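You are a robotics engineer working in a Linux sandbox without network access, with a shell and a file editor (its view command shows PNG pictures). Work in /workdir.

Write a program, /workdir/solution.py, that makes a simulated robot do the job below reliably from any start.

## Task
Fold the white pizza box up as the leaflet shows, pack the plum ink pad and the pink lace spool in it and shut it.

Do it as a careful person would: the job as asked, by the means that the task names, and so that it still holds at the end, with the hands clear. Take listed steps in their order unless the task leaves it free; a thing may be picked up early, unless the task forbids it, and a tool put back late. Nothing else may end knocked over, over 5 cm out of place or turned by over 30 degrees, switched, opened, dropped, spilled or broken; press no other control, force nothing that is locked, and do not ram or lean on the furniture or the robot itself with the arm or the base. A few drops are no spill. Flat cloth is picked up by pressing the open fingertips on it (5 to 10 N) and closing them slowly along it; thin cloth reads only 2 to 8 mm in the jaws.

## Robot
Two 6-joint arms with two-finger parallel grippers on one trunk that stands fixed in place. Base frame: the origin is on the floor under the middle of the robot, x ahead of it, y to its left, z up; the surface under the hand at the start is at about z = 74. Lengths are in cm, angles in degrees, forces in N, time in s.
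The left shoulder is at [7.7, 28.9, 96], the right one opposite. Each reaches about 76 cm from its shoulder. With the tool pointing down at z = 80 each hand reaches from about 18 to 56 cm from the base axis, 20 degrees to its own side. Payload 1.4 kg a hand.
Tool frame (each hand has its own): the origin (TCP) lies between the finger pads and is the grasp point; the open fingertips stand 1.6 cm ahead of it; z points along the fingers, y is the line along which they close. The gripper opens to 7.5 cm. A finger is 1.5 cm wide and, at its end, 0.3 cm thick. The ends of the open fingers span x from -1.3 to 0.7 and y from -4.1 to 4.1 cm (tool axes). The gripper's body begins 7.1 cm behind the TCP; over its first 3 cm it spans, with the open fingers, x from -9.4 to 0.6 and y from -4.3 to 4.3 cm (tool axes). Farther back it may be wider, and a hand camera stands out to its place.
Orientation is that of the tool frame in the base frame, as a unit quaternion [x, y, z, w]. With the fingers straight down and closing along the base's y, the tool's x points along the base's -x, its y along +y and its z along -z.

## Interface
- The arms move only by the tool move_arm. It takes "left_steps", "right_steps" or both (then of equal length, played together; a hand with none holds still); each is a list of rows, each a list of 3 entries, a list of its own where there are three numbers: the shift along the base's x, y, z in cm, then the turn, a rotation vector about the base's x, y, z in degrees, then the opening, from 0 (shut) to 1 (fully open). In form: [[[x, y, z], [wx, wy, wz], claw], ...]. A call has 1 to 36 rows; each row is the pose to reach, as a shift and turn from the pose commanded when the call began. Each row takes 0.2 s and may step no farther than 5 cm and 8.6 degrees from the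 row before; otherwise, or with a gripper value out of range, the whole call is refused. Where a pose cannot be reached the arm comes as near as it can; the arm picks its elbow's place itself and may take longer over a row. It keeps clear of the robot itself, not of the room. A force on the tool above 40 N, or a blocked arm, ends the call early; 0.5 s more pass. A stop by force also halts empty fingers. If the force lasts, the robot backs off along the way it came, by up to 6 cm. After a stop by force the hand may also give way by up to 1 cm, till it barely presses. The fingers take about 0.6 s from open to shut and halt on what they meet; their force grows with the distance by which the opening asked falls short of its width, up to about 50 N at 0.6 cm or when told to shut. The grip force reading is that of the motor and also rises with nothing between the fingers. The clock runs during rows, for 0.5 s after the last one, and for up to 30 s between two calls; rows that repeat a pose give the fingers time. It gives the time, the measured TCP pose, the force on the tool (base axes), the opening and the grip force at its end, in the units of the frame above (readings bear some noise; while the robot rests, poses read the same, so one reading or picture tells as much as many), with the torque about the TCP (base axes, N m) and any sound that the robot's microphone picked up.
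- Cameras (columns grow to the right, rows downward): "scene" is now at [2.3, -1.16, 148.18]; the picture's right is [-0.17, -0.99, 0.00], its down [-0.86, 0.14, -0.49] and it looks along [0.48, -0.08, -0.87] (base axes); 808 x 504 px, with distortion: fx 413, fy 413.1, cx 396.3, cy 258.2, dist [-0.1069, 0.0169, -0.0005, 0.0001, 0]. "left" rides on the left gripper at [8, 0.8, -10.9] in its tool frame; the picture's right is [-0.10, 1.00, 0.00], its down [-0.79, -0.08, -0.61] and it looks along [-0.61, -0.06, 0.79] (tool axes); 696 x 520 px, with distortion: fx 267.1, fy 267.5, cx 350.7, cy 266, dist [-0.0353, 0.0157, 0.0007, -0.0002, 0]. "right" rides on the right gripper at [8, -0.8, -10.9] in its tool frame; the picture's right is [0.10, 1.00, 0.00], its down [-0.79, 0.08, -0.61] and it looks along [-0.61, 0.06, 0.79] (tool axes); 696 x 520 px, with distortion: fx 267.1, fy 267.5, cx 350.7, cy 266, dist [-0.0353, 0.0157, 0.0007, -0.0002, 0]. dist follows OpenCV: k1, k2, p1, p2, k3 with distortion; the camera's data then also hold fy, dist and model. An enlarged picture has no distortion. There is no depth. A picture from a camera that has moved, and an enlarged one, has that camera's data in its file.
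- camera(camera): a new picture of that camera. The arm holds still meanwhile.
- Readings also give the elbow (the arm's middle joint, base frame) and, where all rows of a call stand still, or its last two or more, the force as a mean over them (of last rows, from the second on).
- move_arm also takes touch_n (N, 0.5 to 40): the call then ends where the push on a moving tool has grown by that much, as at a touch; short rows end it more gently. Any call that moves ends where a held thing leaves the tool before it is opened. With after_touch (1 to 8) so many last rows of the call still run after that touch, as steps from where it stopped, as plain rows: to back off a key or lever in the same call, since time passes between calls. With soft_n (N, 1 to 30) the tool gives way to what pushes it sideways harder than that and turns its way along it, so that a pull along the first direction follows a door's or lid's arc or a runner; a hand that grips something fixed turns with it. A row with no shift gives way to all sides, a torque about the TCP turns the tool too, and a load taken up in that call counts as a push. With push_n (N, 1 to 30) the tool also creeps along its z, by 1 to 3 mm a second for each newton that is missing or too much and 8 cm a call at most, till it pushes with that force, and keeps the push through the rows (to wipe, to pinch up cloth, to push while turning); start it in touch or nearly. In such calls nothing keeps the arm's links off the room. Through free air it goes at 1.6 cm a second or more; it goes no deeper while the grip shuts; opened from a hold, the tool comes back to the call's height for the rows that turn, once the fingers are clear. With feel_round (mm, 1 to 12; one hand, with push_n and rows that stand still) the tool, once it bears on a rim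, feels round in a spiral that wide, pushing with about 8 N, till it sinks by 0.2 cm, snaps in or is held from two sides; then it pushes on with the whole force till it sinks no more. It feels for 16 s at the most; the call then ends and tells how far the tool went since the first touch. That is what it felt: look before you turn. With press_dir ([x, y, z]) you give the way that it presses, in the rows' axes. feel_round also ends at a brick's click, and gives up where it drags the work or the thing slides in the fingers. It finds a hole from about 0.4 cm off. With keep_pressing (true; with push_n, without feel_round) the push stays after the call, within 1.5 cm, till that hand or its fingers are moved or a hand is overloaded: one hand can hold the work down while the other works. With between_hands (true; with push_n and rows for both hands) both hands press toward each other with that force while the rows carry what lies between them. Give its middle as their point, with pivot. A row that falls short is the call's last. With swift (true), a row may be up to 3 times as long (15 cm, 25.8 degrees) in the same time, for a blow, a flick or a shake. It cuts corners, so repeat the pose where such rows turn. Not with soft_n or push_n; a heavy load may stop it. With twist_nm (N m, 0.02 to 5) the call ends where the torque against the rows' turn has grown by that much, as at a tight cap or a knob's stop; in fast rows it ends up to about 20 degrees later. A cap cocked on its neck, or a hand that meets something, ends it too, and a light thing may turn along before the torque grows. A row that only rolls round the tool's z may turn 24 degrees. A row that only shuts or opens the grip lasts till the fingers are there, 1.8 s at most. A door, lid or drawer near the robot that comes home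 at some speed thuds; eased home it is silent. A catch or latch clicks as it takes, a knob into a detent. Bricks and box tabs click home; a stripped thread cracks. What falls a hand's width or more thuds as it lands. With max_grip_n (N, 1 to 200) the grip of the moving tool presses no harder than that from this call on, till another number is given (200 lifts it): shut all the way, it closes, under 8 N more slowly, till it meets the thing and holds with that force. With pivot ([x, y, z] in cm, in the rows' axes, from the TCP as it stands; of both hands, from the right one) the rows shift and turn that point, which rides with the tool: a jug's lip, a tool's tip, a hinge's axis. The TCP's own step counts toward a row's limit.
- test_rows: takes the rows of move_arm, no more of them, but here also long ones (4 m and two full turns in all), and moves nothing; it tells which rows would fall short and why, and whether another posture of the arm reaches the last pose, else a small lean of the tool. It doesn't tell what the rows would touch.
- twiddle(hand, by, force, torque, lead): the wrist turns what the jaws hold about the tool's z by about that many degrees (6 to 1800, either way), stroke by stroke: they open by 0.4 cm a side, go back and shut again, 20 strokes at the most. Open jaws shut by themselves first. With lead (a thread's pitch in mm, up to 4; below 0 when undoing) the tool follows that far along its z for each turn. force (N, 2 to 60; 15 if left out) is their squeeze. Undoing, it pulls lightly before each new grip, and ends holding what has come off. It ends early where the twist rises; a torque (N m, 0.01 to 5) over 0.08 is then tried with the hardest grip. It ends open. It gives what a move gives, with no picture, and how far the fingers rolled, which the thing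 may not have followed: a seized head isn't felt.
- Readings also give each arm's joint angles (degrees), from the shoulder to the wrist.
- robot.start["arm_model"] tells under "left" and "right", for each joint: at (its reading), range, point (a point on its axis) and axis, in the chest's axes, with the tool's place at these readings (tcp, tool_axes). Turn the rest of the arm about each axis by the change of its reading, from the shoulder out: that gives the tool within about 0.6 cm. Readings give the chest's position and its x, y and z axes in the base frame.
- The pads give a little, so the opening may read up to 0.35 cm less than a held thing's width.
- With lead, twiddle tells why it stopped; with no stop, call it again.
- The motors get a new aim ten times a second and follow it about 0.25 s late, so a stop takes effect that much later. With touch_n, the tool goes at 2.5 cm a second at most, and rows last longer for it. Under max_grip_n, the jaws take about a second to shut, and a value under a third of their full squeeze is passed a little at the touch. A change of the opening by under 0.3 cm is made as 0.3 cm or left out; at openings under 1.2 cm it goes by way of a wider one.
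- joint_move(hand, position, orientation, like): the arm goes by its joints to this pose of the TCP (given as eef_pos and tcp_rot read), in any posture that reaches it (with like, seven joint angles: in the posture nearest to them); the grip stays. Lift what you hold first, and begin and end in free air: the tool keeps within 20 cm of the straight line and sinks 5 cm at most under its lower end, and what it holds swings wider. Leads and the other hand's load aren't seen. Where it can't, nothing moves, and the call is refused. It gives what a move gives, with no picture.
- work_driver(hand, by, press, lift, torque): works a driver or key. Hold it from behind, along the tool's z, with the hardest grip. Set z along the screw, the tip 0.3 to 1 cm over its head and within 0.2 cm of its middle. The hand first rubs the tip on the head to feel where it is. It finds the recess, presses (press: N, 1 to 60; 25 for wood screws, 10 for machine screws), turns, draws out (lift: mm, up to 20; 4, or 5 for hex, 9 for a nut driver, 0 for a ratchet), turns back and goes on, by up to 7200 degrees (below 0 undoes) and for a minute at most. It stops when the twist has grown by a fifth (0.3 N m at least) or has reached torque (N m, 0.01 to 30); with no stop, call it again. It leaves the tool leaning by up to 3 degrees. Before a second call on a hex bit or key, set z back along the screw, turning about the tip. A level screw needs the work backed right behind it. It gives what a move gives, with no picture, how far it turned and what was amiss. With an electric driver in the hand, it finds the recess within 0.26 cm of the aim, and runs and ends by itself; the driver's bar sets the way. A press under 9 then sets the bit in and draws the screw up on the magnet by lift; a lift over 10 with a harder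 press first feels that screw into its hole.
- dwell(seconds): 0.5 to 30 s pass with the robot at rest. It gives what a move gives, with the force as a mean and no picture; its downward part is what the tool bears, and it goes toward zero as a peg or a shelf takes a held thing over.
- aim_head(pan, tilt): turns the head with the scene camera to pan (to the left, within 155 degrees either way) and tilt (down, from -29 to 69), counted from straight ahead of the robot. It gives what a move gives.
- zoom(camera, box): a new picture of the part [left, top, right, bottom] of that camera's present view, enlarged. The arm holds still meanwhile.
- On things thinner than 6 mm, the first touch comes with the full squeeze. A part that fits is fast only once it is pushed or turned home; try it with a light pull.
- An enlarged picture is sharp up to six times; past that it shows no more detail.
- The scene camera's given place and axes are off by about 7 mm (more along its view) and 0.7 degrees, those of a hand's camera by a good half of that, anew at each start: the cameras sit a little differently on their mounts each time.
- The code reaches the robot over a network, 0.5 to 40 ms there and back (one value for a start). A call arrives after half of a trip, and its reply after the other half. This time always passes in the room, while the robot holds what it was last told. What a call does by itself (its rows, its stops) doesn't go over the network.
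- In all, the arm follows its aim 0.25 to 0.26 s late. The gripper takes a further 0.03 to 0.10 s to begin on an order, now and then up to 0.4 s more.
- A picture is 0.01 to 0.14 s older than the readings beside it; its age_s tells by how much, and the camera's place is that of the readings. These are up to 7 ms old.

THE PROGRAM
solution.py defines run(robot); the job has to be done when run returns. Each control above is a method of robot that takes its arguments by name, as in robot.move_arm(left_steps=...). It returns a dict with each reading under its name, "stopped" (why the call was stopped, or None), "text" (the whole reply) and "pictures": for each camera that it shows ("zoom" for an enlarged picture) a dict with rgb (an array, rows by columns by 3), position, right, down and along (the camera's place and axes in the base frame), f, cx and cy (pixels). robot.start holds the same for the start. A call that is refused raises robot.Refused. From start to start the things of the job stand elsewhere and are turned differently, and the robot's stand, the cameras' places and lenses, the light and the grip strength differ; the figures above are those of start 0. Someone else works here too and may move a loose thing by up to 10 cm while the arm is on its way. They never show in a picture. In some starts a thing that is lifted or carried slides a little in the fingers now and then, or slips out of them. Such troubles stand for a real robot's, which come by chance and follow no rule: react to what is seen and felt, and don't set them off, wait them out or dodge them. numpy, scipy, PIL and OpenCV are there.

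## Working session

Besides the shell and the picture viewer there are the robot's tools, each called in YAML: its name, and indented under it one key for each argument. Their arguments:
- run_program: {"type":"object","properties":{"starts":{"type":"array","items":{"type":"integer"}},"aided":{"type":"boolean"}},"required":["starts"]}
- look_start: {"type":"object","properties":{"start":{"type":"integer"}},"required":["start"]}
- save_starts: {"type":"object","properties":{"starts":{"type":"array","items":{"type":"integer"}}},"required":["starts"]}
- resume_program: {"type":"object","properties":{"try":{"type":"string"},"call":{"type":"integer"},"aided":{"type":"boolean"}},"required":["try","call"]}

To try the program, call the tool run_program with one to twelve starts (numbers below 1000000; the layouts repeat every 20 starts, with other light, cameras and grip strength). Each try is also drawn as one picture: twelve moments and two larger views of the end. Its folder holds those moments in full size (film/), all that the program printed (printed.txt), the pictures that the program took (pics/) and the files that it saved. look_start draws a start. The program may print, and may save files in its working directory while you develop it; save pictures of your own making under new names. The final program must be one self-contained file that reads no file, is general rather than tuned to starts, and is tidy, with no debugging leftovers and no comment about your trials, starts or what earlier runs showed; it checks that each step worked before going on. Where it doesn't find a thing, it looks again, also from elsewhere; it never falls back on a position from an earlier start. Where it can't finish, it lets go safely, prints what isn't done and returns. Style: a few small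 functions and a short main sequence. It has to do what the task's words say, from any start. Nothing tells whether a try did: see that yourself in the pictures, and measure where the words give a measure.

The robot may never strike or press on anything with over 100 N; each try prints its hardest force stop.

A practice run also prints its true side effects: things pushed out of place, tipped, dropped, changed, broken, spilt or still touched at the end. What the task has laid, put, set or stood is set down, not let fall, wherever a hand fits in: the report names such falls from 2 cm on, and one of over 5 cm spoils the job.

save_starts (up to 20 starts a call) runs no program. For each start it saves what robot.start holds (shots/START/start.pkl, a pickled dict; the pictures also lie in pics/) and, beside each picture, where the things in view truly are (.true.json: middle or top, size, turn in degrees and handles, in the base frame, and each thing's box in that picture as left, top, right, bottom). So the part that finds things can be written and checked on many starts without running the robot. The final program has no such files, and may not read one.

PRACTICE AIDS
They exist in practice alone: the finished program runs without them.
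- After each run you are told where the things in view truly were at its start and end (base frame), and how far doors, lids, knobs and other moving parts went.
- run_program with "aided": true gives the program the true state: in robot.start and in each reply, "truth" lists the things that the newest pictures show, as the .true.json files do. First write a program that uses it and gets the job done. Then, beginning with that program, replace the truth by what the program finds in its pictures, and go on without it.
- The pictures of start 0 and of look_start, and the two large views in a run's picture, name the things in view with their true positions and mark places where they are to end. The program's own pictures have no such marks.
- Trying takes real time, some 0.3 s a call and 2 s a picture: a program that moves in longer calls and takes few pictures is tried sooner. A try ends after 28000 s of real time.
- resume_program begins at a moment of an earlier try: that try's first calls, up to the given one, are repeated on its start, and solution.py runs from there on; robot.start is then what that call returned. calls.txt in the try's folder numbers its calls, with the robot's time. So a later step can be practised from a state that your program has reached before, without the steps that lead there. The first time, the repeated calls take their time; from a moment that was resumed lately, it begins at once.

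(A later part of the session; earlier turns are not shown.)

```bash
cd /workdir && cat src/a_geometry.py src/c_cell.py
```

```text
"""Folds a flat pizza box blank, packs an ink pad and a lace spool in it and shuts it.

Lengths are in cm, angles in degrees, forces in N. The box frame has its origin under the middle
of the box's floor, u away from the robot, v toward the front wall (the robot's left) and w up.
"""
import copy
import math
import re
from collections import namedtuple
from contextlib import suppress
from functools import partial

import cv2
import numpy as np
from scipy.ndimage import map_coordinates
from scipy.optimize import least_squares, minimize
from scipy.spatial.distance import cdist
from scipy.spatial.transform import Rotation

TABLE = 74.0
CARD = 0.28
X, Y, UP = np.eye(3)


class Unfinished(Exception):
    """A step of the job cannot be done."""


# ---------------------------------------------------------------- geometry

def cs(angle):
    return math.cos(math.radians(angle)), math.sin(math.radians(angle))


def unit(vector):
    return np.asarray(vector, float) / np.linalg.norm(vector)


def turn(vector):
    """Rotation matrix of a rotation vector in degrees."""
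    return cv2.Rodrigues(np.radians(np.asarray(vector, float)))[0]


def turn_of(R):
    skew = np.array([R[2, 1] - R[1, 2], R[0, 2] - R[2, 0], R[1, 0] - R[0, 1]]) / 2
    sine = math.hypot(*skew)
    return skew * math.degrees(math.atan2(sine, (np.trace(R) - 1) / 2)) / max(sine, 1e-12)


def box_at(x, y, yaw):
    """The box frame of a box that lies at this place on the table."""
    return np.array([x, y, TABLE]), turn(yaw * UP)


def place_of(box):
    return np.array([box[0][0], box[0][1], math.degrees(math.atan2(box[1][1, 0], box[1][0, 0]))])


def cut_pattern():
    """The blank's panels: name -> (parent, point on the crease, crease axis, outline lying flat)."""
    def mirrored(half):
        return half + [(-u, v) for u, v in half[::-1]]

    panels = {
        "floor": (None, (0, 0), X, mirrored([(8.65, -7.9), (8.65, 7.9)])),
        "front": ("floor", (0, 7.9), X, mirrored([(8.75, 7.9), (8.75, 12.72)])),
        "top": ("front", (0, 12.72), X, mirrored([(8.38, 12.72), (8.35, 13.4)])),
        "inner": ("top", (0, 13.4), X, mirrored([(8.35, 13.4), (8.08, 17.95), (6.5, 17.95), (6.3, 18.25),
                                                 (3.2, 18.25), (3.0, 17.95)])),
        "back": ("floor", (0, -7.9), -X, mirrored([(8.65, -12.7), (8.65, -7.9)])),
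        "lid": ("back", (0, -12.7), -X, mirrored([(8.22, -27.47), (8.22, -12.7)])),
        "flap": ("lid", (0, -27.5), -X, mirrored([(6.55, -31.38), (7.7, -27.5)])),
    }
    wall = [(8.65, -7.58), (13.45, -7.58), (13.45, 7.58), (8.65, 7.58)]
    front_ear = [(8.95, 7.58), (13.25, 7.58), (13.25, 11.6), (12.3, 13.53), (8.95, 13.53)]
    back_ear = [(8.95, -13.03), (12.27, -13.03), (13.25, -11.1), (13.25, -7.58), (8.95, -7.58)]
    wing = [(8.22, -26.62), (12.15, -25.2), (12.15, -17.6), (11.0, -15.4), (9.8, -14.0), (8.9, -13.4), (8.22, -13.3)]
    for s, side in SIDE.items():
        for name, parent, point, axis, outline in (
                (side, "floor", (s * 8.65, 0), -s * Y, wall),
                (side + " front ear", side, (0, 7.58), X, front_ear),
                (side + " back ear", side, (0, -7.58), -X, back_ear),
                (side + " wing", "lid", (s * 8.2, 0), -s * Y, wing)):
            panels[name] = (parent, point, axis, [(s * u, v) for u, v in outline][::s])
    return panels


SIDE = {1: "far", -1: "near"}
PANELS = cut_pattern()


def folded(angles):
    """Rotation and shift that take each flat panel to its place in the box frame."""
    placed = {None: (np.eye(3), CARD / 2 * UP)}
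    for name, (parent, point, axis, _) in PANELS.items():
        R, p = turn(axis * angles.get(name, 0.0)), np.array([*point, 0.0])
        placed[name] = (placed[parent][0] @ R, placed[parent][0] @ (p - R @ p) + placed[parent][1])
    del placed[None]
    return placed


def corners(box, angles):
    points = [np.array(PANELS[name][3]) @ R[:, :2].T + t for name, (R, t) in folded(angles).items()]
    return np.vstack(points) @ box[1].T + box[0]


# ---------------------------------------------------------------- the arms

HANDS = ("left", "right")
SIGN = {"left": 1, "right": -1}
OTHER = {"left": "right", "right": "left"}
DOWN = np.diag([-1.0, 1.0, -1.0])
LIMITS = np.array([[-148, 173], [-88, 118], [22, 169], [-88, 88], [2, 178], [-118, 118]], float)
WRIST_TO_TCP = np.array([4.4, 0.0, 16.63])
TIP = np.array([0.62, 0.0, 1.52])                    # a fingertip's corner on the camera's side
HEEL = np.array([-1.0, 0.0, 1.52])                   # its other corner
PALM = np.array([-9.4, 0.0, -6.0])                   # the edge of the plate that the fingers stand on
SERVO = np.array([330, 345, 360, 14, 12, 10])        # N m / rad; this give shows in the readings
FLEX = np.array([1600, 2100, 1100, 105, 115, 100])   # N m / rad; this give does not
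OPEN = 7.5

# Spheres (frame, x, y, z, radius); the frames are the tool's, the wrist's and the forearm's.
ARM_SPHERES = np.array([
    [0, -8.9, 3.2, -8.8, 0.5], [0, -8.9, -3.2, -8.8, 0.5], [0, -1.1, 3.2, -7.5, 0.7], [0, -1.1, -3.2, -7.5, 0.7],
    [0, -4.5, 1.8, -14.1, 1.7], [0, -4.5, -1.8, -14.1, 1.7], [0, 8.0, 0.0, -11.6, 1.8], [1, 7.7, 1.6, -1.2, 1.9],
    [1, 0.0, 0.3, 1.1, 3.7], [1, 6.6, -0.1, -0.1, 3.3], [2, 1.2, 1.9, 0.7, 3.1], [2, 1.0, -0.2, -0.8, 4.7],
    [2, -5.3, 0.6, 0.1, 4.3], [2, -15.3, -2.7, -1.2, 3.6]])
FINGER_SPHERES = np.array([
    [0, 0.0, 0.6, 1.1, 0.6], [0, -2.8, 1.0, -2.3, 0.8], [0, -0.2, 2.4, -4.6, 0.6], [0, -9.2, 2.1, -5.9, 0.6], [0, -5.5, 2.3, -4.3, 0.6]])
TRUNK_CORNER = np.array([16.2, 85.5])                # x and z of the trunk's front top edge

Links = namedtuple("Links", "p R frames points axes")


def links(hand, q):
    """Forward kinematics."""
    s = SIGN[hand]
    foot, base = np.array([6, 30 * s, 96.0]), turn(-s * q[0] * UP)
    fore, pitch = base @ turn((q[1] + q[2] - 90) * Y), base @ turn((q[1] + q[2] + q[3] - 180) * Y)
    shoulder = foot + 2 * base[:, 0]
    elbow = shoulder + base @ turn(q[1] * Y) @ [0, 0, 26.4]
    knuckle = elbow + fore @ [24.5, 0, 6.0]
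    wrist = knuckle - 7.4 * pitch[:, 2]
    yawed = pitch @ turn(s * (q[4] - 90) * X)
    R = yawed @ turn(s * q[5] * UP) @ DOWN
    p = wrist + R @ WRIST_TO_TCP
    return Links(p, R, ((p, R), (wrist, pitch), (knuckle, fore)), (foot, shoulder, elbow, knuckle, wrist, wrist),
                 (-s * UP, base[:, 1], base[:, 1], base[:, 1], s * pitch[:, 0], s * yawed[:, 2]))


def joints(hand, p, R):
    """Inverse kinematics; beyond its reach the arm is stretched out."""
    s = SIGN[hand]
    w = p - R @ WRIST_TO_TCP - [6, 30 * s, 96]
    heading = math.degrees(math.atan2(w[1], w[0]))
    M = turn(-heading * UP) @ R @ DOWN
    pitch = math.atan2(M[0, 2], M[2, 2])
    r, z = math.hypot(w[0], w[1]) - 2 + 7.4 * math.sin(pitch), w[2] + 7.4 * math.cos(pitch)
    upper, lower = 26.4, math.hypot(24.5, 6)
    d = min(max(math.hypot(r, z), 2.0), upper + lower - 1e-6)
    shoulder = math.atan2(r, z) - math.acos((upper**2 + d**2 - lower**2) / (2 * upper * d))
    elbow = math.pi - math.acos((upper**2 + lower**2 - d**2) / (2 * upper * lower)) + math.atan2(6, 24.5)
    return np.degrees([-s * math.radians(heading), shoulder, elbow, pitch + math.pi - shoulder - elbow,
                       math.pi / 2 - s * math.asin(np.clip(M[1, 2], -1, 1)), s * math.atan2(M[1, 0], M[1, 1])])


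def torques(hand, q, tip, force):
    """Joint torques that press the tool's point tip on something with this force."""
    arm = links(hand, q)
    return np.cross(arm.axes, arm.p + arm.R @ tip - np.array(arm.points)) @ force / 100


def spheres(table, postures):
    """Centres and radii of the table's spheres in all these postures, each given by its three frames."""
    p, R = (np.array([[frame[part] for frame in frames] for frames in postures])[:, table[:, 0].astype(int)] for part in (0, 1))
    return (p + (R @ table[:, 1:4, None])[..., 0]).reshape(-1, 3), np.tile(table[:, 4], len(postures))


def gap_between(a, b):
    return (cdist(a[0], b[0]) - a[1][:, None] - b[1]).min()


def attitude(azimuth, lean=0.0, tilt=0.0):
    """Tool pointing down with its camera toward azimuth, leaning that way and tilted sideways."""
    return turn(azimuth * UP) @ turn(tilt * X) @ turn(lean * Y) @ np.diag([1.0, -1.0, -1.0])


def facing(azimuth, lean, tilt, toward):
    """Attitude with the gripper's body tilted toward a direction, and the finger on that side."""
    finger = int(np.sign(attitude(azimuth)[:, 1] @ toward))
    return attitude(azimuth, lean, finger * tilt), finger


class ArmModel:
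    """Where the tool and its camera truly are, for a pose as the motors read it.

    The parameters are the foot's shift (3) and lean (2), the joints' offsets (6) and sag (4)
    and the camera's shift (3) and turn (3) on its mount.
    """
    MEAN = np.r_[np.zeros(4), -1.2, np.zeros(6), 0.25, 0.55, 0.9, -0.5, np.zeros(6)]
    SPREAD = np.r_[2, 2, 2, 0.7, 0.9, 2, 2, 2, 4, 3, 3, 0.15, 0.2, 0.2, 0.3, 0.35, 0.35, 0.35, 0.4, 0.4, 0.4]

    def __init__(self, hand):
        self.hand, self.x = hand, self.MEAN.copy()

    def tool(self, q, x=None):
        x = self.x if x is None else x
        wrist = -cs(q[1] + q[2] + q[3] - 180)[1]
        elbow = 0.7 * cs(q[1] + q[2] - 104)[0] + 0.3 * wrist
        sag = x[11:15] * [cs(q[1])[1] + elbow, elbow, wrist, cs(q[4] - 90)[1]]
        arm = links(self.hand, q + x[5:11] + np.r_[0, sag, 0])
        foot, lean = np.array([6, 30 * SIGN[self.hand], 92.0]), turn([x[3], x[4], 0])
        return foot + x[:3] + lean @ (arm.p - foot), lean @ arm.R

    def order(self, way):
        """The pose to command so that the tool truly gets to this way point and presses as asked."""
        p, R = way.p, way.R
        for _ in range(3):
            got_p, got_R = self.tool(joints(self.hand, p, R))
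            p, R = p + way.p - got_p, way.R @ got_R.T @ R
        q = joints(self.hand, p, R)
        give = np.degrees(torques(self.hand, q, way.tip, way.force) * (1 / SERVO + 1 / FLEX)) if way.force.any() else 0
        return links(self.hand, q + give)[:2]

    def mounted(self, cam, read, tool, x):
        p, R = read[1].T @ (cam.p - read[0]) + x[15:18], turn(x[18:]) @ read[1].T @ cam.R
        return cam.at(tool[0] + tool[1] @ p, tool[1] @ R)

    def camera(self, cam, read):
        return self.mounted(cam, read, self.tool(joints(self.hand, *read)), self.x)

    def learn(self, fingertips, views):
        """Fits the model to sights of the hand's own fingertips and of the flat blank."""
        def residuals(z):
            x = self.MEAN + z * self.SPREAD
            out = [z]
            for cam, read, points, pixels in fingertips:
                out.append((self.mounted(cam, read, (np.zeros(3), np.eye(3)), x).pixels(points) - pixels).ravel() / 0.5)
            for cam, read, q, seen, centre, weight in views:
                now = self.mounted(cam, read, self.tool(q, x), x)
                R = now.R @ seen.R.T
                out.append(weight @ np.r_[now.p - centre - R @ (seen.p - centre), turn_of(R)])
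            return np.concatenate(out)

        result = least_squares(residuals, (self.x - self.MEAN) / self.SPREAD, loss="soft_l1", f_scale=2.5, max_nfev=8)
        self.x = self.MEAN + result.x * self.SPREAD
        return result.fun[len(self.x):]


# ---------------------------------------------------------------- the robot and what it knows

Way = namedtuple("Way", "p R opening tip force")
Hold = namedtuple("Hold", "hand way")
WORLD = box_at(0, 0, 0)
SWING_SHARES = (0, 0.06, 0.12, 0.2, 0.3, 0.42)
ROOMY_PLACES = np.array([[40.0, 6.0, 0.0], [40.0, 14.0, -16.0]])


class Stopped(Exception):
    """A move did not end as planned; the step has to be begun anew."""


def way_in(frame, point, R, opening=0.0, finger=0, force=(0, 0, 0), part=TIP):
    """A way point: a finger's tip (0: the middle between both) at this point, pressing with this force."""
    tip, R = part + finger * opening / 2 * Y, frame[1] @ R
    return Way(frame[0] + frame[1] @ point - R @ tip, R, opening, tip, frame[1] @ force)


def in_step(ways):
    """Pairs up the hands' way points; a hand that has run out of them stays at its last."""
    count = max(map(len, ways.values()))
    return [{hand: own[min(i, len(own) - 1)] for hand, own in ways.items()} for i in range(count)]


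def parked(hand):
    return way_in(WORLD, (30, 42 * SIGN[hand], 22), attitude(140 * SIGN[hand]), OPEN)


class Cell:
    def __init__(self, robot):
        self.robot, self.reply = robot, robot.start
        self.model = {hand: ArmModel(hand) for hand in HANDS}
        self.aim = {hand: self.read(hand) for hand in HANDS}
        self.opening, self.unsure = dict.fromkeys(HANDS, OPEN), set(HANDS)
        self.box, self.angles = box_at(*ROOMY_PLACES[0]), dict.fromkeys(PANELS, 0.0)
        self.eye, self.obstacles, self.distances, self.table_edge = None, np.zeros(GRID.shape[:2], np.uint8), None, 0.0
        self.white, self.bare, self.items, self.hold, self.pinching, self.clicks = 1.0, None, {}, None, False, 0

    def call(self, control, **arguments):
        try:
            self.reply = {**self.reply, **getattr(self.robot, control)(**arguments)}
        except self.robot.Refused as why:
            raise Stopped(why) from why
        self.clicks += self.reply["text"].count("click")
        return self.reply

    def wait(self, seconds):
        self.call("dwell", seconds=seconds)

    def read(self, hand):
        return np.array(self.reply[hand + "_eef_pos"], float), Rotation.from_quat(self.reply[hand + "_tcp_rot"]).as_matrix()

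    def width(self, hand):
        return self.reply[hand + "_width"]

    def feel(self, hand, tip):
        """Where this point of the tool truly is and the force that it exerts, from the joints' give."""
        q = joints(hand, *self.read(hand))
        give = joints(hand, *self.aim[hand]) - q
        p, R = self.model[hand].tool(q - give * SERVO / FLEX)
        weight = np.array([1, 1, 1, 7, 7, 7])
        return p + R @ tip, np.linalg.lstsq(torques(hand, q, tip, np.eye(3)) * weight[:, None], weight * SERVO * np.radians(give), rcond=None)[0]

    def expect(self, hand, way, within):
        """Ends the step if something has kept the fingertip from this way point."""
        if math.dist(self.feel(hand, way.tip)[0], way.p + way.R @ way.tip) > within:
            raise Stopped("the hand is not where it should be")

    def way(self, *arguments, **options):
        return way_in(self.box, *arguments, **options)

    def swing(self, hand, way):
        """Way points that take the hand to this one by an even turn of its joints."""
        model = self.model[hand]
        start, end = joints(hand, *self.aim[hand]), joints(hand, *model.order(way))
        stops = np.linspace(start, end, int(abs(end - start).max() / 7) + 2)[1:-1]
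        return [Way(*model.tool(q), way.opening, TIP, np.zeros(3)) for q in stops] + [way]

    def move(self, ways, cm=3.0, deg=7.5, **options):
        """Takes each hand through its way points, at most cm and deg a row."""
        goals = [{hand: (*self.model[hand].order(way), way.opening) for hand, way in stage.items()} for stage in in_step(ways)]
        for _ in range(12):
            rows = self.rows_through(goals, cm, deg)
            goals = self.play(rows[:36], options) + rows[36:]
            if not goals:
                return
        raise Stopped("the move does not come to an end")

    def rows_through(self, goals, cm, deg):
        rows, last = [], dict(self.aim)
        for goal in goals:
            legs = {hand: (p - last[hand][0], turn_of(R @ last[hand][1].T)) for hand, (p, R, _) in goal.items()}
            count = max(1, *(math.ceil(max(np.linalg.norm(shift) / cm, np.linalg.norm(spin) / deg) - 1e-3) for shift, spin in legs.values()))
            rows += [{hand: (last[hand][0] + shift * i / count, turn(spin * i / count) @ last[hand][1], goal[hand][2])
                      for hand, (shift, spin) in legs.items()} for i in range(1, count + 1)]
            last.update(goal)
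        return rows

    def play(self, rows, options):
        """One call of move_arm. Returns the rows that are left if it ended because card slid out of the jaws."""
        steps = {hand + "_steps": [[(row[hand][0] - self.aim[hand][0]).tolist(), turn_of(row[hand][1] @ self.aim[hand][1].T).tolist(),
                                    min(row[hand][2] / OPEN, 1.0)] for row in rows] for hand in rows[0]}
        reply = self.call("move_arm", **steps, **options)
        short = re.search(r"out of reach.*?row (\d+).*", reply["text"])
        for row in rows[:int(short[1]) - 1] if short else rows:
            self.aim.update({hand: goal[:2] for hand, goal in row.items()})
        self.opening.update({hand: goal[2] for hand, goal in rows[-1].items()})
        meant = {hand: (*self.aim[hand], self.opening[hand]) for hand in HANDS}
        if reply["stopped"]:
            self.aim = {hand: self.read(hand) for hand in HANDS}
        if reply["stopped"] or short:
            self.unsure = set(HANDS)
        if reply["stopped"] and "left the tool" in reply["stopped"]:
            row = re.search(r"row (\d+)", reply["stopped"])
            return [{**meant, **rest} for rest in rows[min(int(row[1]) if row else 36, len(rows)) - 1:]]
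        if reply["stopped"] or short:
            raise Stopped(reply["stopped"] or short[0])
        return []

    def raised(self, hand, way):
        """This way point with the whole arm swung up from the shoulder."""
        p, R = links(hand, joints(hand, way.p, way.R) - [0, 14, 0, 0, 0, 0])[:2]
        return way._replace(p=p, R=R)

    def go(self, hand, ways, **options):
        self.move({hand: ways}, **options)

    def park(self, *hands):
        """Takes the hands aside. After a stop only a move by the joints makes the commanded pose known again."""
        self.move({hand: self.swing(hand, parked(hand)) for hand in hands}, cm=4.5, deg=8.4)
        for hand in sorted(self.unsure & set(hands)):
            p, R = self.aim[hand]
            with suppress(Stopped):
                self.call("joint_move", hand=hand, position=p.tolist(), orientation=Rotation.from_matrix(R).as_quat().tolist())
                self.unsure.remove(hand)

    def touch(self, hand, way):
        """Lowers the fingertip on to the surface at this way point and corrects the arm's height by it."""
        in_air = np.clip(self.feel(hand, way.tip)[1][2], -4, 0)
        for depth in np.arange(0, 1.7, 0.2):
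            self.go(hand, [way._replace(p=way.p - depth * UP)] * 2, cm=0.4)
            tip, force = self.feel(hand, way.tip)
            if force[2] < in_air - 6:
                self.model[hand].x[2] -= tip[2] - (way.p + way.R @ way.tip)[2]
                return
        raise Stopped("nothing under the fingertip")

    def picture(self, around, half=120):
        """An enlarged picture of these points from the head."""
        pixels = self.eye.pixels(around)
        size = np.array(self.eye.image.shape[1::-1])
        half = min(max(half, *((np.ptp(pixels, axis=0) / 2 + 18) * [1, 1.6])), 300) * np.array([1, 1 / 1.6])
        middle = np.clip((pixels.min(0) + pixels.max(0)) / 2, half, size - half)
        reply = self.call("zoom", camera="scene", box=[int(edge) for edge in (*(middle - half), *(middle + half))])
        return Camera(reply["pictures"]["zoom"]).at(self.eye.p, self.eye.R)

    def hidden(self, cam):
        return hidden_by_robot(cam, [links(hand, joints(hand, *self.read(hand))) for hand in HANDS])

    def evidence(self, cam):
        return card_evidence(cam, self.hidden(cam), self.white)

    def look(self, *free, **expected):
        """Measures the box's place and the named creases anew; returns how far the box has moved."""
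        before, place, angles = corners(self.box, {})[:4], place_of(self.box), {**self.angles, **expected}
        for tries in range(4):
            lost = tries == 1 and fit < 0.9
            cam = self.picture(corners(box_at(*place), angles), 220 if lost else 120)
            rows, columns = np.array([(20, 90), (20, 170), (80, 90), (80, 170)]).T
            lift = cv2.getPerspectiveTransform(np.float32([columns, rows]).T.copy(), np.float32(cam.pixels(GRID[rows, columns])))
            faces, backdrop = self.evidence(cam), cv2.warpPerspective(self.obstacles, lift, cam.image.shape[1::-1])
            if lost:
                place, angles = search_box(cam, faces, backdrop, place_of(self.box), {**self.angles, **expected}), {**self.angles, **expected}
            found, bent, fit = fit_box(cam, faces, backdrop, place, angles, [*free, *expected])
            settled, place, angles = math.dist(found[:2], place[:2]) < 2 and not lost, found, {**angles, **bent}
            if settled and fit > 0.8:
                self.box, self.angles = box_at(*place), angles
                return np.linalg.norm(corners(self.box, {})[:4] - before, axis=1).max()
        raise Stopped("the box does not look as it should")

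    def make_sure(self):
        """Ends the step if the box is no longer where the hands are heading."""
        if self.look() > 1.5:
            raise Stopped("the box has been moved")

    def clearance(self, points, berth=0.0):
        """How far each point is from the leaflet, which leans back, and from the items with this berth round them."""
        height = points[:, 2] - TABLE
        cells = (points[:, :2] - 0.45 * height[:, None] * [1, 0] - GRID[0, 0, :2]) / CELL
        gaps = [0.9 * map_coordinates(self.distances, cells.T, order=1, mode="nearest")]
        for item, place in self.items.values():
            beside = abs((points - [*place[:2], TABLE]) @ turn(place[2] * UP))[:, :2] - item.rim.max(0)[:2]
            gaps.append(np.maximum(beside.max(1) - berth, height - item.height - 3 * berth))
        return np.min(gaps, axis=0)


class Rehearsal(Cell):
    """Takes down the poses of a step without moving, to judge where the box should lie for it."""

    def __init__(self, cell, act, berth=0.0, refusals=""):
        self.__dict__.update(cell.__dict__, angles=dict(cell.angles), stages=[{}], latest={}, swung=[], shapes=[], berth=berth)
        self.caution = {limit: 1.5 * refusals.count(words) for limit, words in (("trunk", "body"), ("arms", "other arm"), ("joints", "joint"))}
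        self.look()
        act(self)

    def call(self, control, **arguments):
        return self.reply

    def swing(self, hand, way):
        self.swung.append(way)
        return [way]

    def move(self, ways, **options):
        stages = in_step(ways)
        self.latest = stages[-1]
        for stage in stages:
            known = self.stages[-1]
            change = max(np.linalg.norm(way.p - known[hand].p) / 3 + np.linalg.norm(way.R - known[hand].R) / 0.5
                         + np.linalg.norm(way.force - known[hand].force) / 8 if hand in known else 9 for hand, way in stage.items())
            if change > (0.3 if stage is stages[-1] else 1):
                self.stages.append({**known, **stage})

    def park(self, *hands):
        self.swung += [way for hand, way in self.stages[-1].items() if hand in hands]
        self.stages.append({hand: way for hand, way in self.stages[-1].items() if hand not in hands})

    def touch(self, hand, way):
        self.go(hand, [way])

    def feel(self, hand, tip):
        way = self.latest[hand]
        return way.p + way.R @ tip, way.force

    def look(self, *free, **expected):
        self.angles.update(expected)
        self.shapes.append(rim_of(WORLD, self.angles) - WORLD[0])
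        return 0.0

    def margins(self, place):
        """The room (about in cm) that the step has with the box at this place, by what limits it."""
        box = box_at(*place)
        R = box[1] @ self.box[1].T
        shape = np.vstack(self.shapes) @ box[1].T + box[0]
        found = {"table": [place[0] - 5.5 - self.table_edge + 1], "things": [self.clearance(shape, self.berth).min()],
                 "joints": [], "trunk": [], "arms": [9]}
        solids = {}
        for stage in self.stages:
            for hand, way in stage.items():
                if id(way) not in solids:
                    there = way._replace(p=box[0] + R @ (way.p - self.box[0]), R=R @ way.R, force=R @ way.force)
                    solids[id(way)] = self.judge(hand, there, any(way is other for other in self.swung), found)
            if len(stage) == 2:
                found["arms"] += [gap_between(*pair) - 0.7 for pair in zip(*(solids[id(way)] for way in stage.values()))]
        return {limit: min(values) - self.caution.get(limit, 0) for limit, values in found.items()}

    def judge(self, hand, way, swung, found):
        """Notes the room that the arm has at a way point and on its swing there. Returns its spheres, as told and as they truly are."""
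        told, true, rest = (joints(hand, *pose) for pose in (self.model[hand].order(way), way[:2], parked(hand)[:2]))
        table = np.vstack([ARM_SPHERES, *((FINGER_SPHERES + [0, 0, way.opening / 2, 0, 0]) * [1, 1, side, 1, 1] for side in (1, -1))])
        found["table"].append(2 + (way.p[0] - self.table_edge - 1) * np.clip(-way.force[2] / 8, 0, 1))
        found["joints"].append((np.minimum(told - LIMITS[:, 0], LIMITS[:, 1] - told) / [3, 3, 7, 3, 3, 3]).min() - math.dist(links(hand, true).p, way.p))
        told, true = (spheres(table, [links(hand, q + share * (rest - q)).frames for share in (SWING_SHARES if swung else (0,))])
                      for q in (told, true))
        for centres, radii in (told, true):
            beyond = centres[:, ::2] - TRUNK_CORNER
            found["trunk"].append((np.hypot(*np.maximum(beyond, 0).T) + np.minimum(beyond.max(1), 0) - radii).min() - 0.7)
        found["things"].append((self.clearance(true[0], 1) - true[1]).min())
        return told, true

    def best_place(self):
        """Where the box lies now if there is room enough, else the nearest place with more of it."""
        here = place_of(self.box)

        def crowding(place):
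            room = np.array(list(self.margins(place).values()))
            detour = np.linalg.norm((place - np.array([here, ROOMY_PLACES[0]])) * [1, 1, 0.3], axis=1).sum()
            return np.log(np.exp(-2 * room).sum() + 0.4) / 2 + 0.008 * detour + (place[2] / 45) ** 4

        if min(self.margins(here).values()) > 0.9:
            return here
        start = min(here, *ROOMY_PLACES, key=crowding)
        simplex = np.vstack([start, start + np.diag([4, -5, 10])])
        best = minimize(crowding, start, method="Nelder-Mead", options=dict(initial_simplex=simplex, maxfev=70, xatol=0.4, fatol=0.01))
        return best.x if best.fun < crowding(here) - 0.1 else here
```

```bash
cd /workdir && cat src/d_survey.py src/f_packing.py src/g_main.py
```

```text
# ---------------------------------------------------------------- getting to know the room and the arms

# Poses of the left hand for looking at the blank: x and y from its middle, height, azimuth, lean, tilt.
VIEWS = ((-6, 8, 13, 170, -5, 0), (-6, 12, 10, 150, 0, 15), (-8, 8, 8, 120, 35, -10), (0, 12, 8, 82, 35, 10), (-2, 8, 11, 82, 0, -45),
         (-10, -8, 9, 82, 35, -20), (2, -10, 8, 82, 30, -10), (-2, -12, 10, 105, 35, 30), (0, 14, 11, 150, 20, 50), (2, 16, 11, 180, 5, 50),
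         (0, 10, 8, 210, 35, 10), (0, 8, 8, 225, 20, -10), (-2, 0, 11, 225, -5, 45), (-8, -10, 8, 220, 5, 0))


def survey(cell):
    """Finds the blank and takes it as the measure of where the head's camera truly is."""
    cell.park(*HANDS)
    for pan, tilt in ((5, 63), (0, 68), (18, 56), (-18, 56)):
        cell.call("aim_head", pan=pan, tilt=tilt)
        cell.eye = Camera(cell.call("camera", camera="scene")["pictures"]["scene"])
        fit, cell.white, place = find_blank(cell.eye, cell.hidden(cell.eye))
        if fit > 0.55:
            break
    else:
        return False
    cell.box = box_at(*place)
    map_table(cell)
    cell.look()
    cam, _, _ = fit_flat(cell.picture(corners(cell.box, {})), cell.box[0], cell.box, (8, 4, 2, 2), 0.8, 0.8)
    cell.eye = cell.eye.at(cam.p, cam.R)
    map_table(cell)
    return True


def map_table(cell):
    """Maps the tall white things that stand beyond the blank, and where the table is bare."""
    outline = (FACES @ cell.box[1].T + cell.box[0] - GRID[0, 0])[..., 1::-1] / CELL
    blank = cv2.dilate(fill(np.zeros(GRID.shape[:2], np.uint8), outline, 1), np.ones((5, 5))) > 0
    cell.white = np.percentile(cell.eye.from_above(cell.eye.whiteness())[blank], 65)
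    white = cell.eye.from_above(cell.evidence(cell.eye))
    red, green, _ = cell.eye.from_above(cell.eye.image).transpose(2, 0, 1) + 1
    redness, x = red / green, GRID[..., 0]
    beyond = (x > cell.box[0][0] + 8) & ~blank & (white > 0) & (redness < np.median(redness[blank]) + 0.07)
    solid = cv2.morphologyEx(cv2.morphologyEx(beyond.astype(np.uint8), cv2.MORPH_CLOSE, np.ones((3, 3))), cv2.MORPH_OPEN, np.ones((17, 17)))
    _, labels = cv2.connectedComponents(solid)
    tall = solid * np.isin(labels, labels[x > 75])    # what is tall hides the table far behind it
    cell.obstacles = cv2.morphologyEx(tall, cv2.MORPH_CLOSE, np.ones((1, 31)))
    cell.distances = CELL * (cv2.distanceTransform(1 - cell.obstacles, cv2.DIST_L2, 5) - cv2.distanceTransform(cell.obstacles, cv2.DIST_L2, 5))
    wood = (white < 0) & (redness < np.median(redness[white < 0]) + 0.08)
    cell.bare = CELL * cv2.distanceTransform(cv2.medianBlur((wood | blank).astype(np.uint8), 3), cv2.DIST_L2, 5)
    on_table = np.median(cell.bare[:, abs(GRID[0, :, 1]) < 25], axis=1) > 2
    cell.table_edge = min(corners(cell.box, {})[:, 0].min(), x[on_table, 0].min(initial=99) - 2)


def sight_of_blank(cell, hand, cam, read, reaches):
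    """What a picture from the hand tells of its camera's true place; None if the blank's rim is not found."""
    model, q = cell.model[hand], joints(hand, *read)
    centre = model.tool(q)[0]
    seen, firmness, hits = fit_flat(model.camera(cam, read), centre, cell.box, reaches, reaches[0] / 12, reaches[0] / 6)
    spread = np.linalg.inv(firmness + 1e-3 * np.eye(6)) + np.diag(np.repeat([0.08, 0.12], 3) ** 2)
    return (cam, read, q, seen, centre, np.linalg.cholesky(np.linalg.inv(spread)).T) if hits > 40 else None


def calibrate(cell, hand):
    """Learns how far the arm's readings are off by looking at the flat blank from several sides."""
    model, s = cell.model[hand], SIGN[hand]
    middle = np.array([np.clip(cell.box[0][0], 37, 44), cell.box[0][1] / 2 - 3 + 3 * (s > 0), 0])
    pictures, fingertips, sights = [], [], []
    for x, y, w, azimuth, lean, tilt in VIEWS:
        way = way_in(WORLD, middle + (x, s * y, w), attitude(s * azimuth, lean, s * tilt), OPEN)
        with suppress(Stopped):
            cell.go(hand, cell.swing(hand, way) + [way] * 2, cm=4.5, deg=8.4)
        cam, read = Camera(cell.call("camera", camera=hand)["pictures"][hand]), cell.read(hand)
        pictures.append((cam, read))
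        tips = finger_corners(cam, read, cell.width(hand))
        fingertips += [(cam, read, *tips)] if tips else []
        sights += filter(None, [sight_of_blank(cell, hand, cam, read, (50, 30, 16, 8, 4, 2)[min(2 * len(sights), 2):])])
        model.learn(fingertips, sights)
    cell.park(hand)
    sights = list(filter(None, (sight_of_blank(cell, hand, cam, read, (8, 4, 2)) for cam, read in pictures)))
    misfit = model.learn(fingertips, sights)
    return cell.look() < 0.3 and len(sights) > len(VIEWS) // 2 and np.median(abs(misfit)) < 1.5


# ---------------------------------------------------------------- the items

SPOTS = {PAD.name: (2.6, 2.1), SPOOL.name: (-2.6, -3.8)}
LANE = ((-16.5, -32.0), (-16.0, -8.0))     # the way past the lid
GRIP_HEIGHT = 0.4


def is_packed(cell, item, place):
    """Whether the item lies in the tray, clear of where the wings and the flap come down."""
    u, v, _ = ((item.rim @ turn(place[2] * UP).T + [*place[:2], TABLE] - cell.box[0]) @ cell.box[1]).T
    return abs(u).max() < 7.8 and v.min() > -8.2 and v.max() < 6.8


def hand_view(cell, hand):
    cam = Camera(cell.call("camera", camera=hand)["pictures"][hand])
    return cell.model[hand].camera(cam, cell.read(hand))


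def views(cell, item):
    """Pictures of the item's side of the table, then of the rest of it, then from the hands."""
    s = SIGN[item.hand]
    for sides in ((12 * s, 52 * s), (-22, 22), (-12 * s, -52 * s)):
        yield cell.picture(np.array([(x, y, TABLE) for x in (22, 62) for y in sides]))
    for hand, way in (("left", cell.way((0, 4, 15), attitude(90, 10), OPEN)),
                      (item.hand, way_in(WORLD, (36, 38 * s, 17), attitude(180, 10), OPEN))):
        cell.go(hand, cell.swing(hand, way) + [way])
        view = hand_view(cell, hand)
        cell.park(hand)
        yield view


def locate(cell, item):
    for view in views(cell, item):
        place = find_item(view, item)
        if place is not None:
            cell.items[item.name] = (item, place)
            return place
    raise Stopped(f"the {item.name} is not in sight")


def over_item(cell, item, place, w, opening):
    """The hand upright over an item's middle, its fingertips w above the table."""
    def margin(way):
        q = joints(item.hand, *cell.model[item.hand].order(way))
        return min(np.minimum(q - LIMITS[:, 0], LIMITS[:, 1] - q).min(), 12)

    turns = (0, 180) if item is PAD else (0, 30, 60)
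    azimuths = [(place[2] + 90) % 180 - 90 + 90 * SIGN[item.hand] if item is PAD else 90 * SIGN[item.hand]]
    options = [attitude(azimuths[0] + SIGN[item.hand] * more, 0, tilt) for tilt in (0, 5, -5, 10, -10) for more in turns]
    R = max(options, key=lambda R: margin(way_in(WORLD, (*place[:2], 1), R)))
    return way_in(WORLD, np.array([*place[:2], w]) + 0.9 * R[:, 0], R, opening)


def pick(cell, item):
    hand, place = item.hand, locate(cell, item)
    for _ in range(4):
        cell.go(hand, cell.swing(hand, over_item(cell, item, place, 8, OPEN)))
        cell.go(hand, [over_item(cell, item, place, 4.5, OPEN)] * 2)
        before, place = place, find_item(hand_view(cell, hand), item, place)
        if place is None:
            raise Stopped(f"the {item.name} is gone")
        if math.dist(place[:2], before[:2]) < 1.5:
            break
    cell.go(hand, [over_item(cell, item, place, w, OPEN) for w in (3, GRIP_HEIGHT, GRIP_HEIGHT)], cm=1)
    cell.go(hand, [over_item(cell, item, place, GRIP_HEIGHT, 0)] * 7, max_grip_n=14)
    check_grip(cell, item)
    del cell.items[item.name]
    return place


def check_grip(cell, item):
    if abs(cell.width(item.hand) - item.width) > 0.8:
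        raise Stopped(f"the {item.name} is not in the fingers")


def low_route(cell, stops):
    """Points (x, y, height) along these stops, just high enough to clear the box and the other item."""
    points = np.vstack([np.linspace(a, b, int(math.dist(a, b) / 1.5) + 2) for a, b in zip(stops, stops[1:])])
    tops = np.vstack([rim_of(cell.box, cell.angles), *([*place[:2], TABLE + item.height] for item, place in cell.items.values())])
    near = np.linalg.norm(points[:, None] - tops[:, :2], axis=2) < 6.5
    over_trunk = np.interp(points[:, 0], (26, 30), (4.8, 2))
    return np.column_stack([points, np.maximum(np.where(near, tops[:, 2] - TABLE, 0).max(1), over_trunk) + 1.3])


def bring(cell, item, start, stops, end, level):
    """Carries the item that is held from start by the stops to end, and sets it down there."""
    hand, first, last = item.hand, over_item(cell, item, start, GRIP_HEIGHT, 0), over_item(cell, item, end, GRIP_HEIGHT + level, 0)
    route = low_route(cell, [start[:2], *stops, end[:2]])
    turns = np.linspace(joints(hand, first.p, first.R)[5], joints(hand, last.p, last.R)[5], len(route))
    ways = []
    for (x, y, w), share, roll in zip(route, np.linspace(0, 1, len(route)), turns):
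        q = joints(hand, first.p + (x - start[0], y - start[1], 0), first.R)
        R = links(hand, np.r_[q[:5], roll]).R if share < 1 else last.R
        ways.append(way_in(WORLD, np.array([x, y, w + GRIP_HEIGHT]) + 0.9 * R[:, 0], R))
    cell.go(hand, ways, cm=2)
    check_grip(cell, item)
    cell.go(hand, [last._replace(p=last.p + 0.8 * UP)], cm=1.5)
    check_grip(cell, item)
    cell.go(hand, [last._replace(force=-3 * UP)] * 2, cm=0.4)
    loose = last._replace(opening=item.width + 1.3)
    clear = loose._replace(p=last.p + 7 * UP)
    cell.go(hand, [loose] * 4 + [clear, cell.raised(hand, clear)], cm=2)
    cell.park(hand)


def put_aside(cell, item):
    """Moves an item that lies where the blank is to be folded to a bare spot beside that."""
    start, s = pick(cell, item), SIGN[item.hand]
    x, y = GRID[..., 0], GRID[..., 1]
    merit = np.minimum(cell.bare, 6) - 0.03 * abs(x - start[0]) - abs(s * y - 35) / 4 - 9 * ((x > 52) | (x < cell.table_edge + 4) | (x < 28))
    end = np.array([*GRID[np.unravel_index(merit.argmax(), merit.shape)][:2], 0])
    bring(cell, item, start, [], end, 0)


def try_packing(cell):
    """The poses that packing passes through; the weight of the item keeps them over the table."""
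    for item, _ in cell.items.values():
        stops = [(*stop, 6) for stop in LANE if item is SPOOL] + [(*SPOTS[item.name], 1)]
        cell.go(item.hand, [cell.way(stop, attitude(90 * SIGN[item.hand]), OPEN, force=-1.5 * UP) for stop in stops])
        cell.park(item.hand)


def pack(cell, item):
    def on_table(u, v):
        return (cell.box[0] + cell.box[1] @ (u, v, 0))[:2]

    start = pick(cell, item)
    stops = [on_table(*stop) for stop in LANE] if ((start[:2] - cell.box[0][:2]) @ cell.box[1][:2, 1]) < -15 else []
    bring(cell, item, start, stops, np.array([*on_table(*SPOTS[item.name]), place_of(cell.box)[2]]), CARD)


# ---------------------------------------------------------------- the job

Step = namedtuple("Step", "what act limits clicks", defaults=[0])


def tray_steps():
    for s in (-1, 1):
        yield Step(f"crease the {SIDE[s]} side", partial(crease_side, s=s), {SIDE[s]: (7.5 + 1.5 * s, 125)})
    for s, side in SIDE.items():
        yield Step(f"bend the {side} side", partial(bend_side, s=s), {side: (22, 125)})
        yield Step(f"stand the {side} side up", partial(raise_side, s=s), {side: (87, 105)})
    for hand in HANDS:
        for s in SIDE:
            yield Step(f"fold the {ear_name(s, hand)} in", partial(fold_ear, s=s, hand=hand), {ear_name(s, hand): (74, 110)})
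    yield Step("lift the front", lift_front, {"front+inner": (8, 250)})
    yield Step("raise the front wall", raise_front, {"front": (25, 125), "front+front+inner": (76, 400)})
    yield Step("lock the inner wall", roll_front, {"front": (84, 96)}, clicks=1)


def lid_steps():
    yield Step("raise the back wall", raise_back, {"back": (30, 100)})
    for s in (-1, 1):
        yield Step(f"fold the {SIDE[s]} wing in", partial(fold_wing, s=s), {SIDE[s] + " wing": (83, 110)})
    yield Step("fold the flap in", fold_flap, {"flap": (50, 100)})


def back_off(cell, hand, aside):
    """Eases the hand, opens it a little and draws it back, so far aside from the other hand."""
    p, R = cell.model[hand].tool(joints(hand, *cell.read(hand)))
    here = Way(p + 0.2 * UP + aside * unit((p - cell.read(OTHER[hand])[0]) * [1, 1, 0]), R, cell.width(hand), TIP, np.zeros(3))
    loose = here._replace(opening=min(here.opening + 2, OPEN))
    back = loose._replace(p=here.p - 7 * R[:, 2] + UP)
    if math.dist(p, parked(hand).p) > 5:
        cell.go(hand, [here, loose, loose, loose, back] + [cell.raised(hand, back)] * int(back.p[2] < TABLE + 12), cm=2)


def withdraw(cell):
    """Lets go of whatever the hands hold and takes them away, last the one that holds the box."""
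    holder = cell.hold.hand if cell.hold else "left"
    for hand in (OTHER[holder], holder):
        for aside in (0, 3):
            with suppress(Stopped):
                back_off(cell, hand, aside)
            with suppress(Stopped):
                cell.park(hand)
                break
    cell.hold, cell.pinching = None, False


def is_done(cell, step):
    return cell.clicks >= step.clicks and all(low <= sum(cell.angles[name] for name in names.split("+")) <= high
                                              for names, (low, high) in step.limits.items())


def make_room(cell, act, **options):
    """Brings the box to where the arms have room for an act."""
    for _ in range(4):
        place = Rehearsal(cell, act, **options).best_place()
        if abs((place - place_of(cell.box)) * [1, 1, 0.4]).max() < 1:
            return
        carry(cell, place)


def achieve(cell, step):
    """Does a step till it is seen to be done."""
    refusals = ""
    for attempt in range(4):
        if is_done(cell, step):
            return
        act = partial(step.act, attempt=attempt)
        try:
            make_room(cell, act, refusals=refusals)
            act(cell)
        except Stopped as why:
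            refusals += str(why)
            withdraw(cell)
            with suppress(Stopped):
                cell.look(*dict.fromkeys("+".join(step.limits).split("+")))
    if not is_done(cell, step):
        raise Unfinished(step.what)


def persist(cell, what, attempt):
    """Repeats an attempt till it says that it has worked."""
    for _ in range(5):
        try:
            if attempt():
                return
        except Stopped:
            withdraw(cell)
    raise Unfinished(what)


def clear_away(cell, item):
    if SIGN[item.hand] * locate(cell, item)[1] > item.keep_off:
        return True
    put_aside(cell, item)
    return False


def stow(cell, item):
    if not cell.pinching:
        cell.look()
        if is_packed(cell, item, locate(cell, item)):
            del cell.items[item.name]
            return True
    make_room(cell, try_packing, berth=8)
    release_wall(cell)
    pack(cell, item)
    return False


def prepare(cell):
    persist(cell, "find the flat box", partial(survey, cell))
    for hand in HANDS:
        persist(cell, f"measure the {hand} arm", partial(calibrate, cell, hand))
    for item in (PAD, SPOOL):
        persist(cell, f"move the {item.name} out of the way", partial(clear_away, cell, item))


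def do_job(cell):
    for step in (*tray_steps(), *lid_steps()):
        achieve(cell, step)
    for item in (PAD, SPOOL):
        persist(cell, f"pack the {item.name}", partial(stow, cell, item))
    achieve(cell, Step("shut the lid", shut, {"back": (78, 100), "back+lid": (173, 195)}))


def run(robot):
    cell = Cell(robot)
    try:
        prepare(cell)
        do_job(cell)
    except Unfinished as step:
        withdraw(cell)
        print(f"Not done: {step}, and what comes after it.")
```

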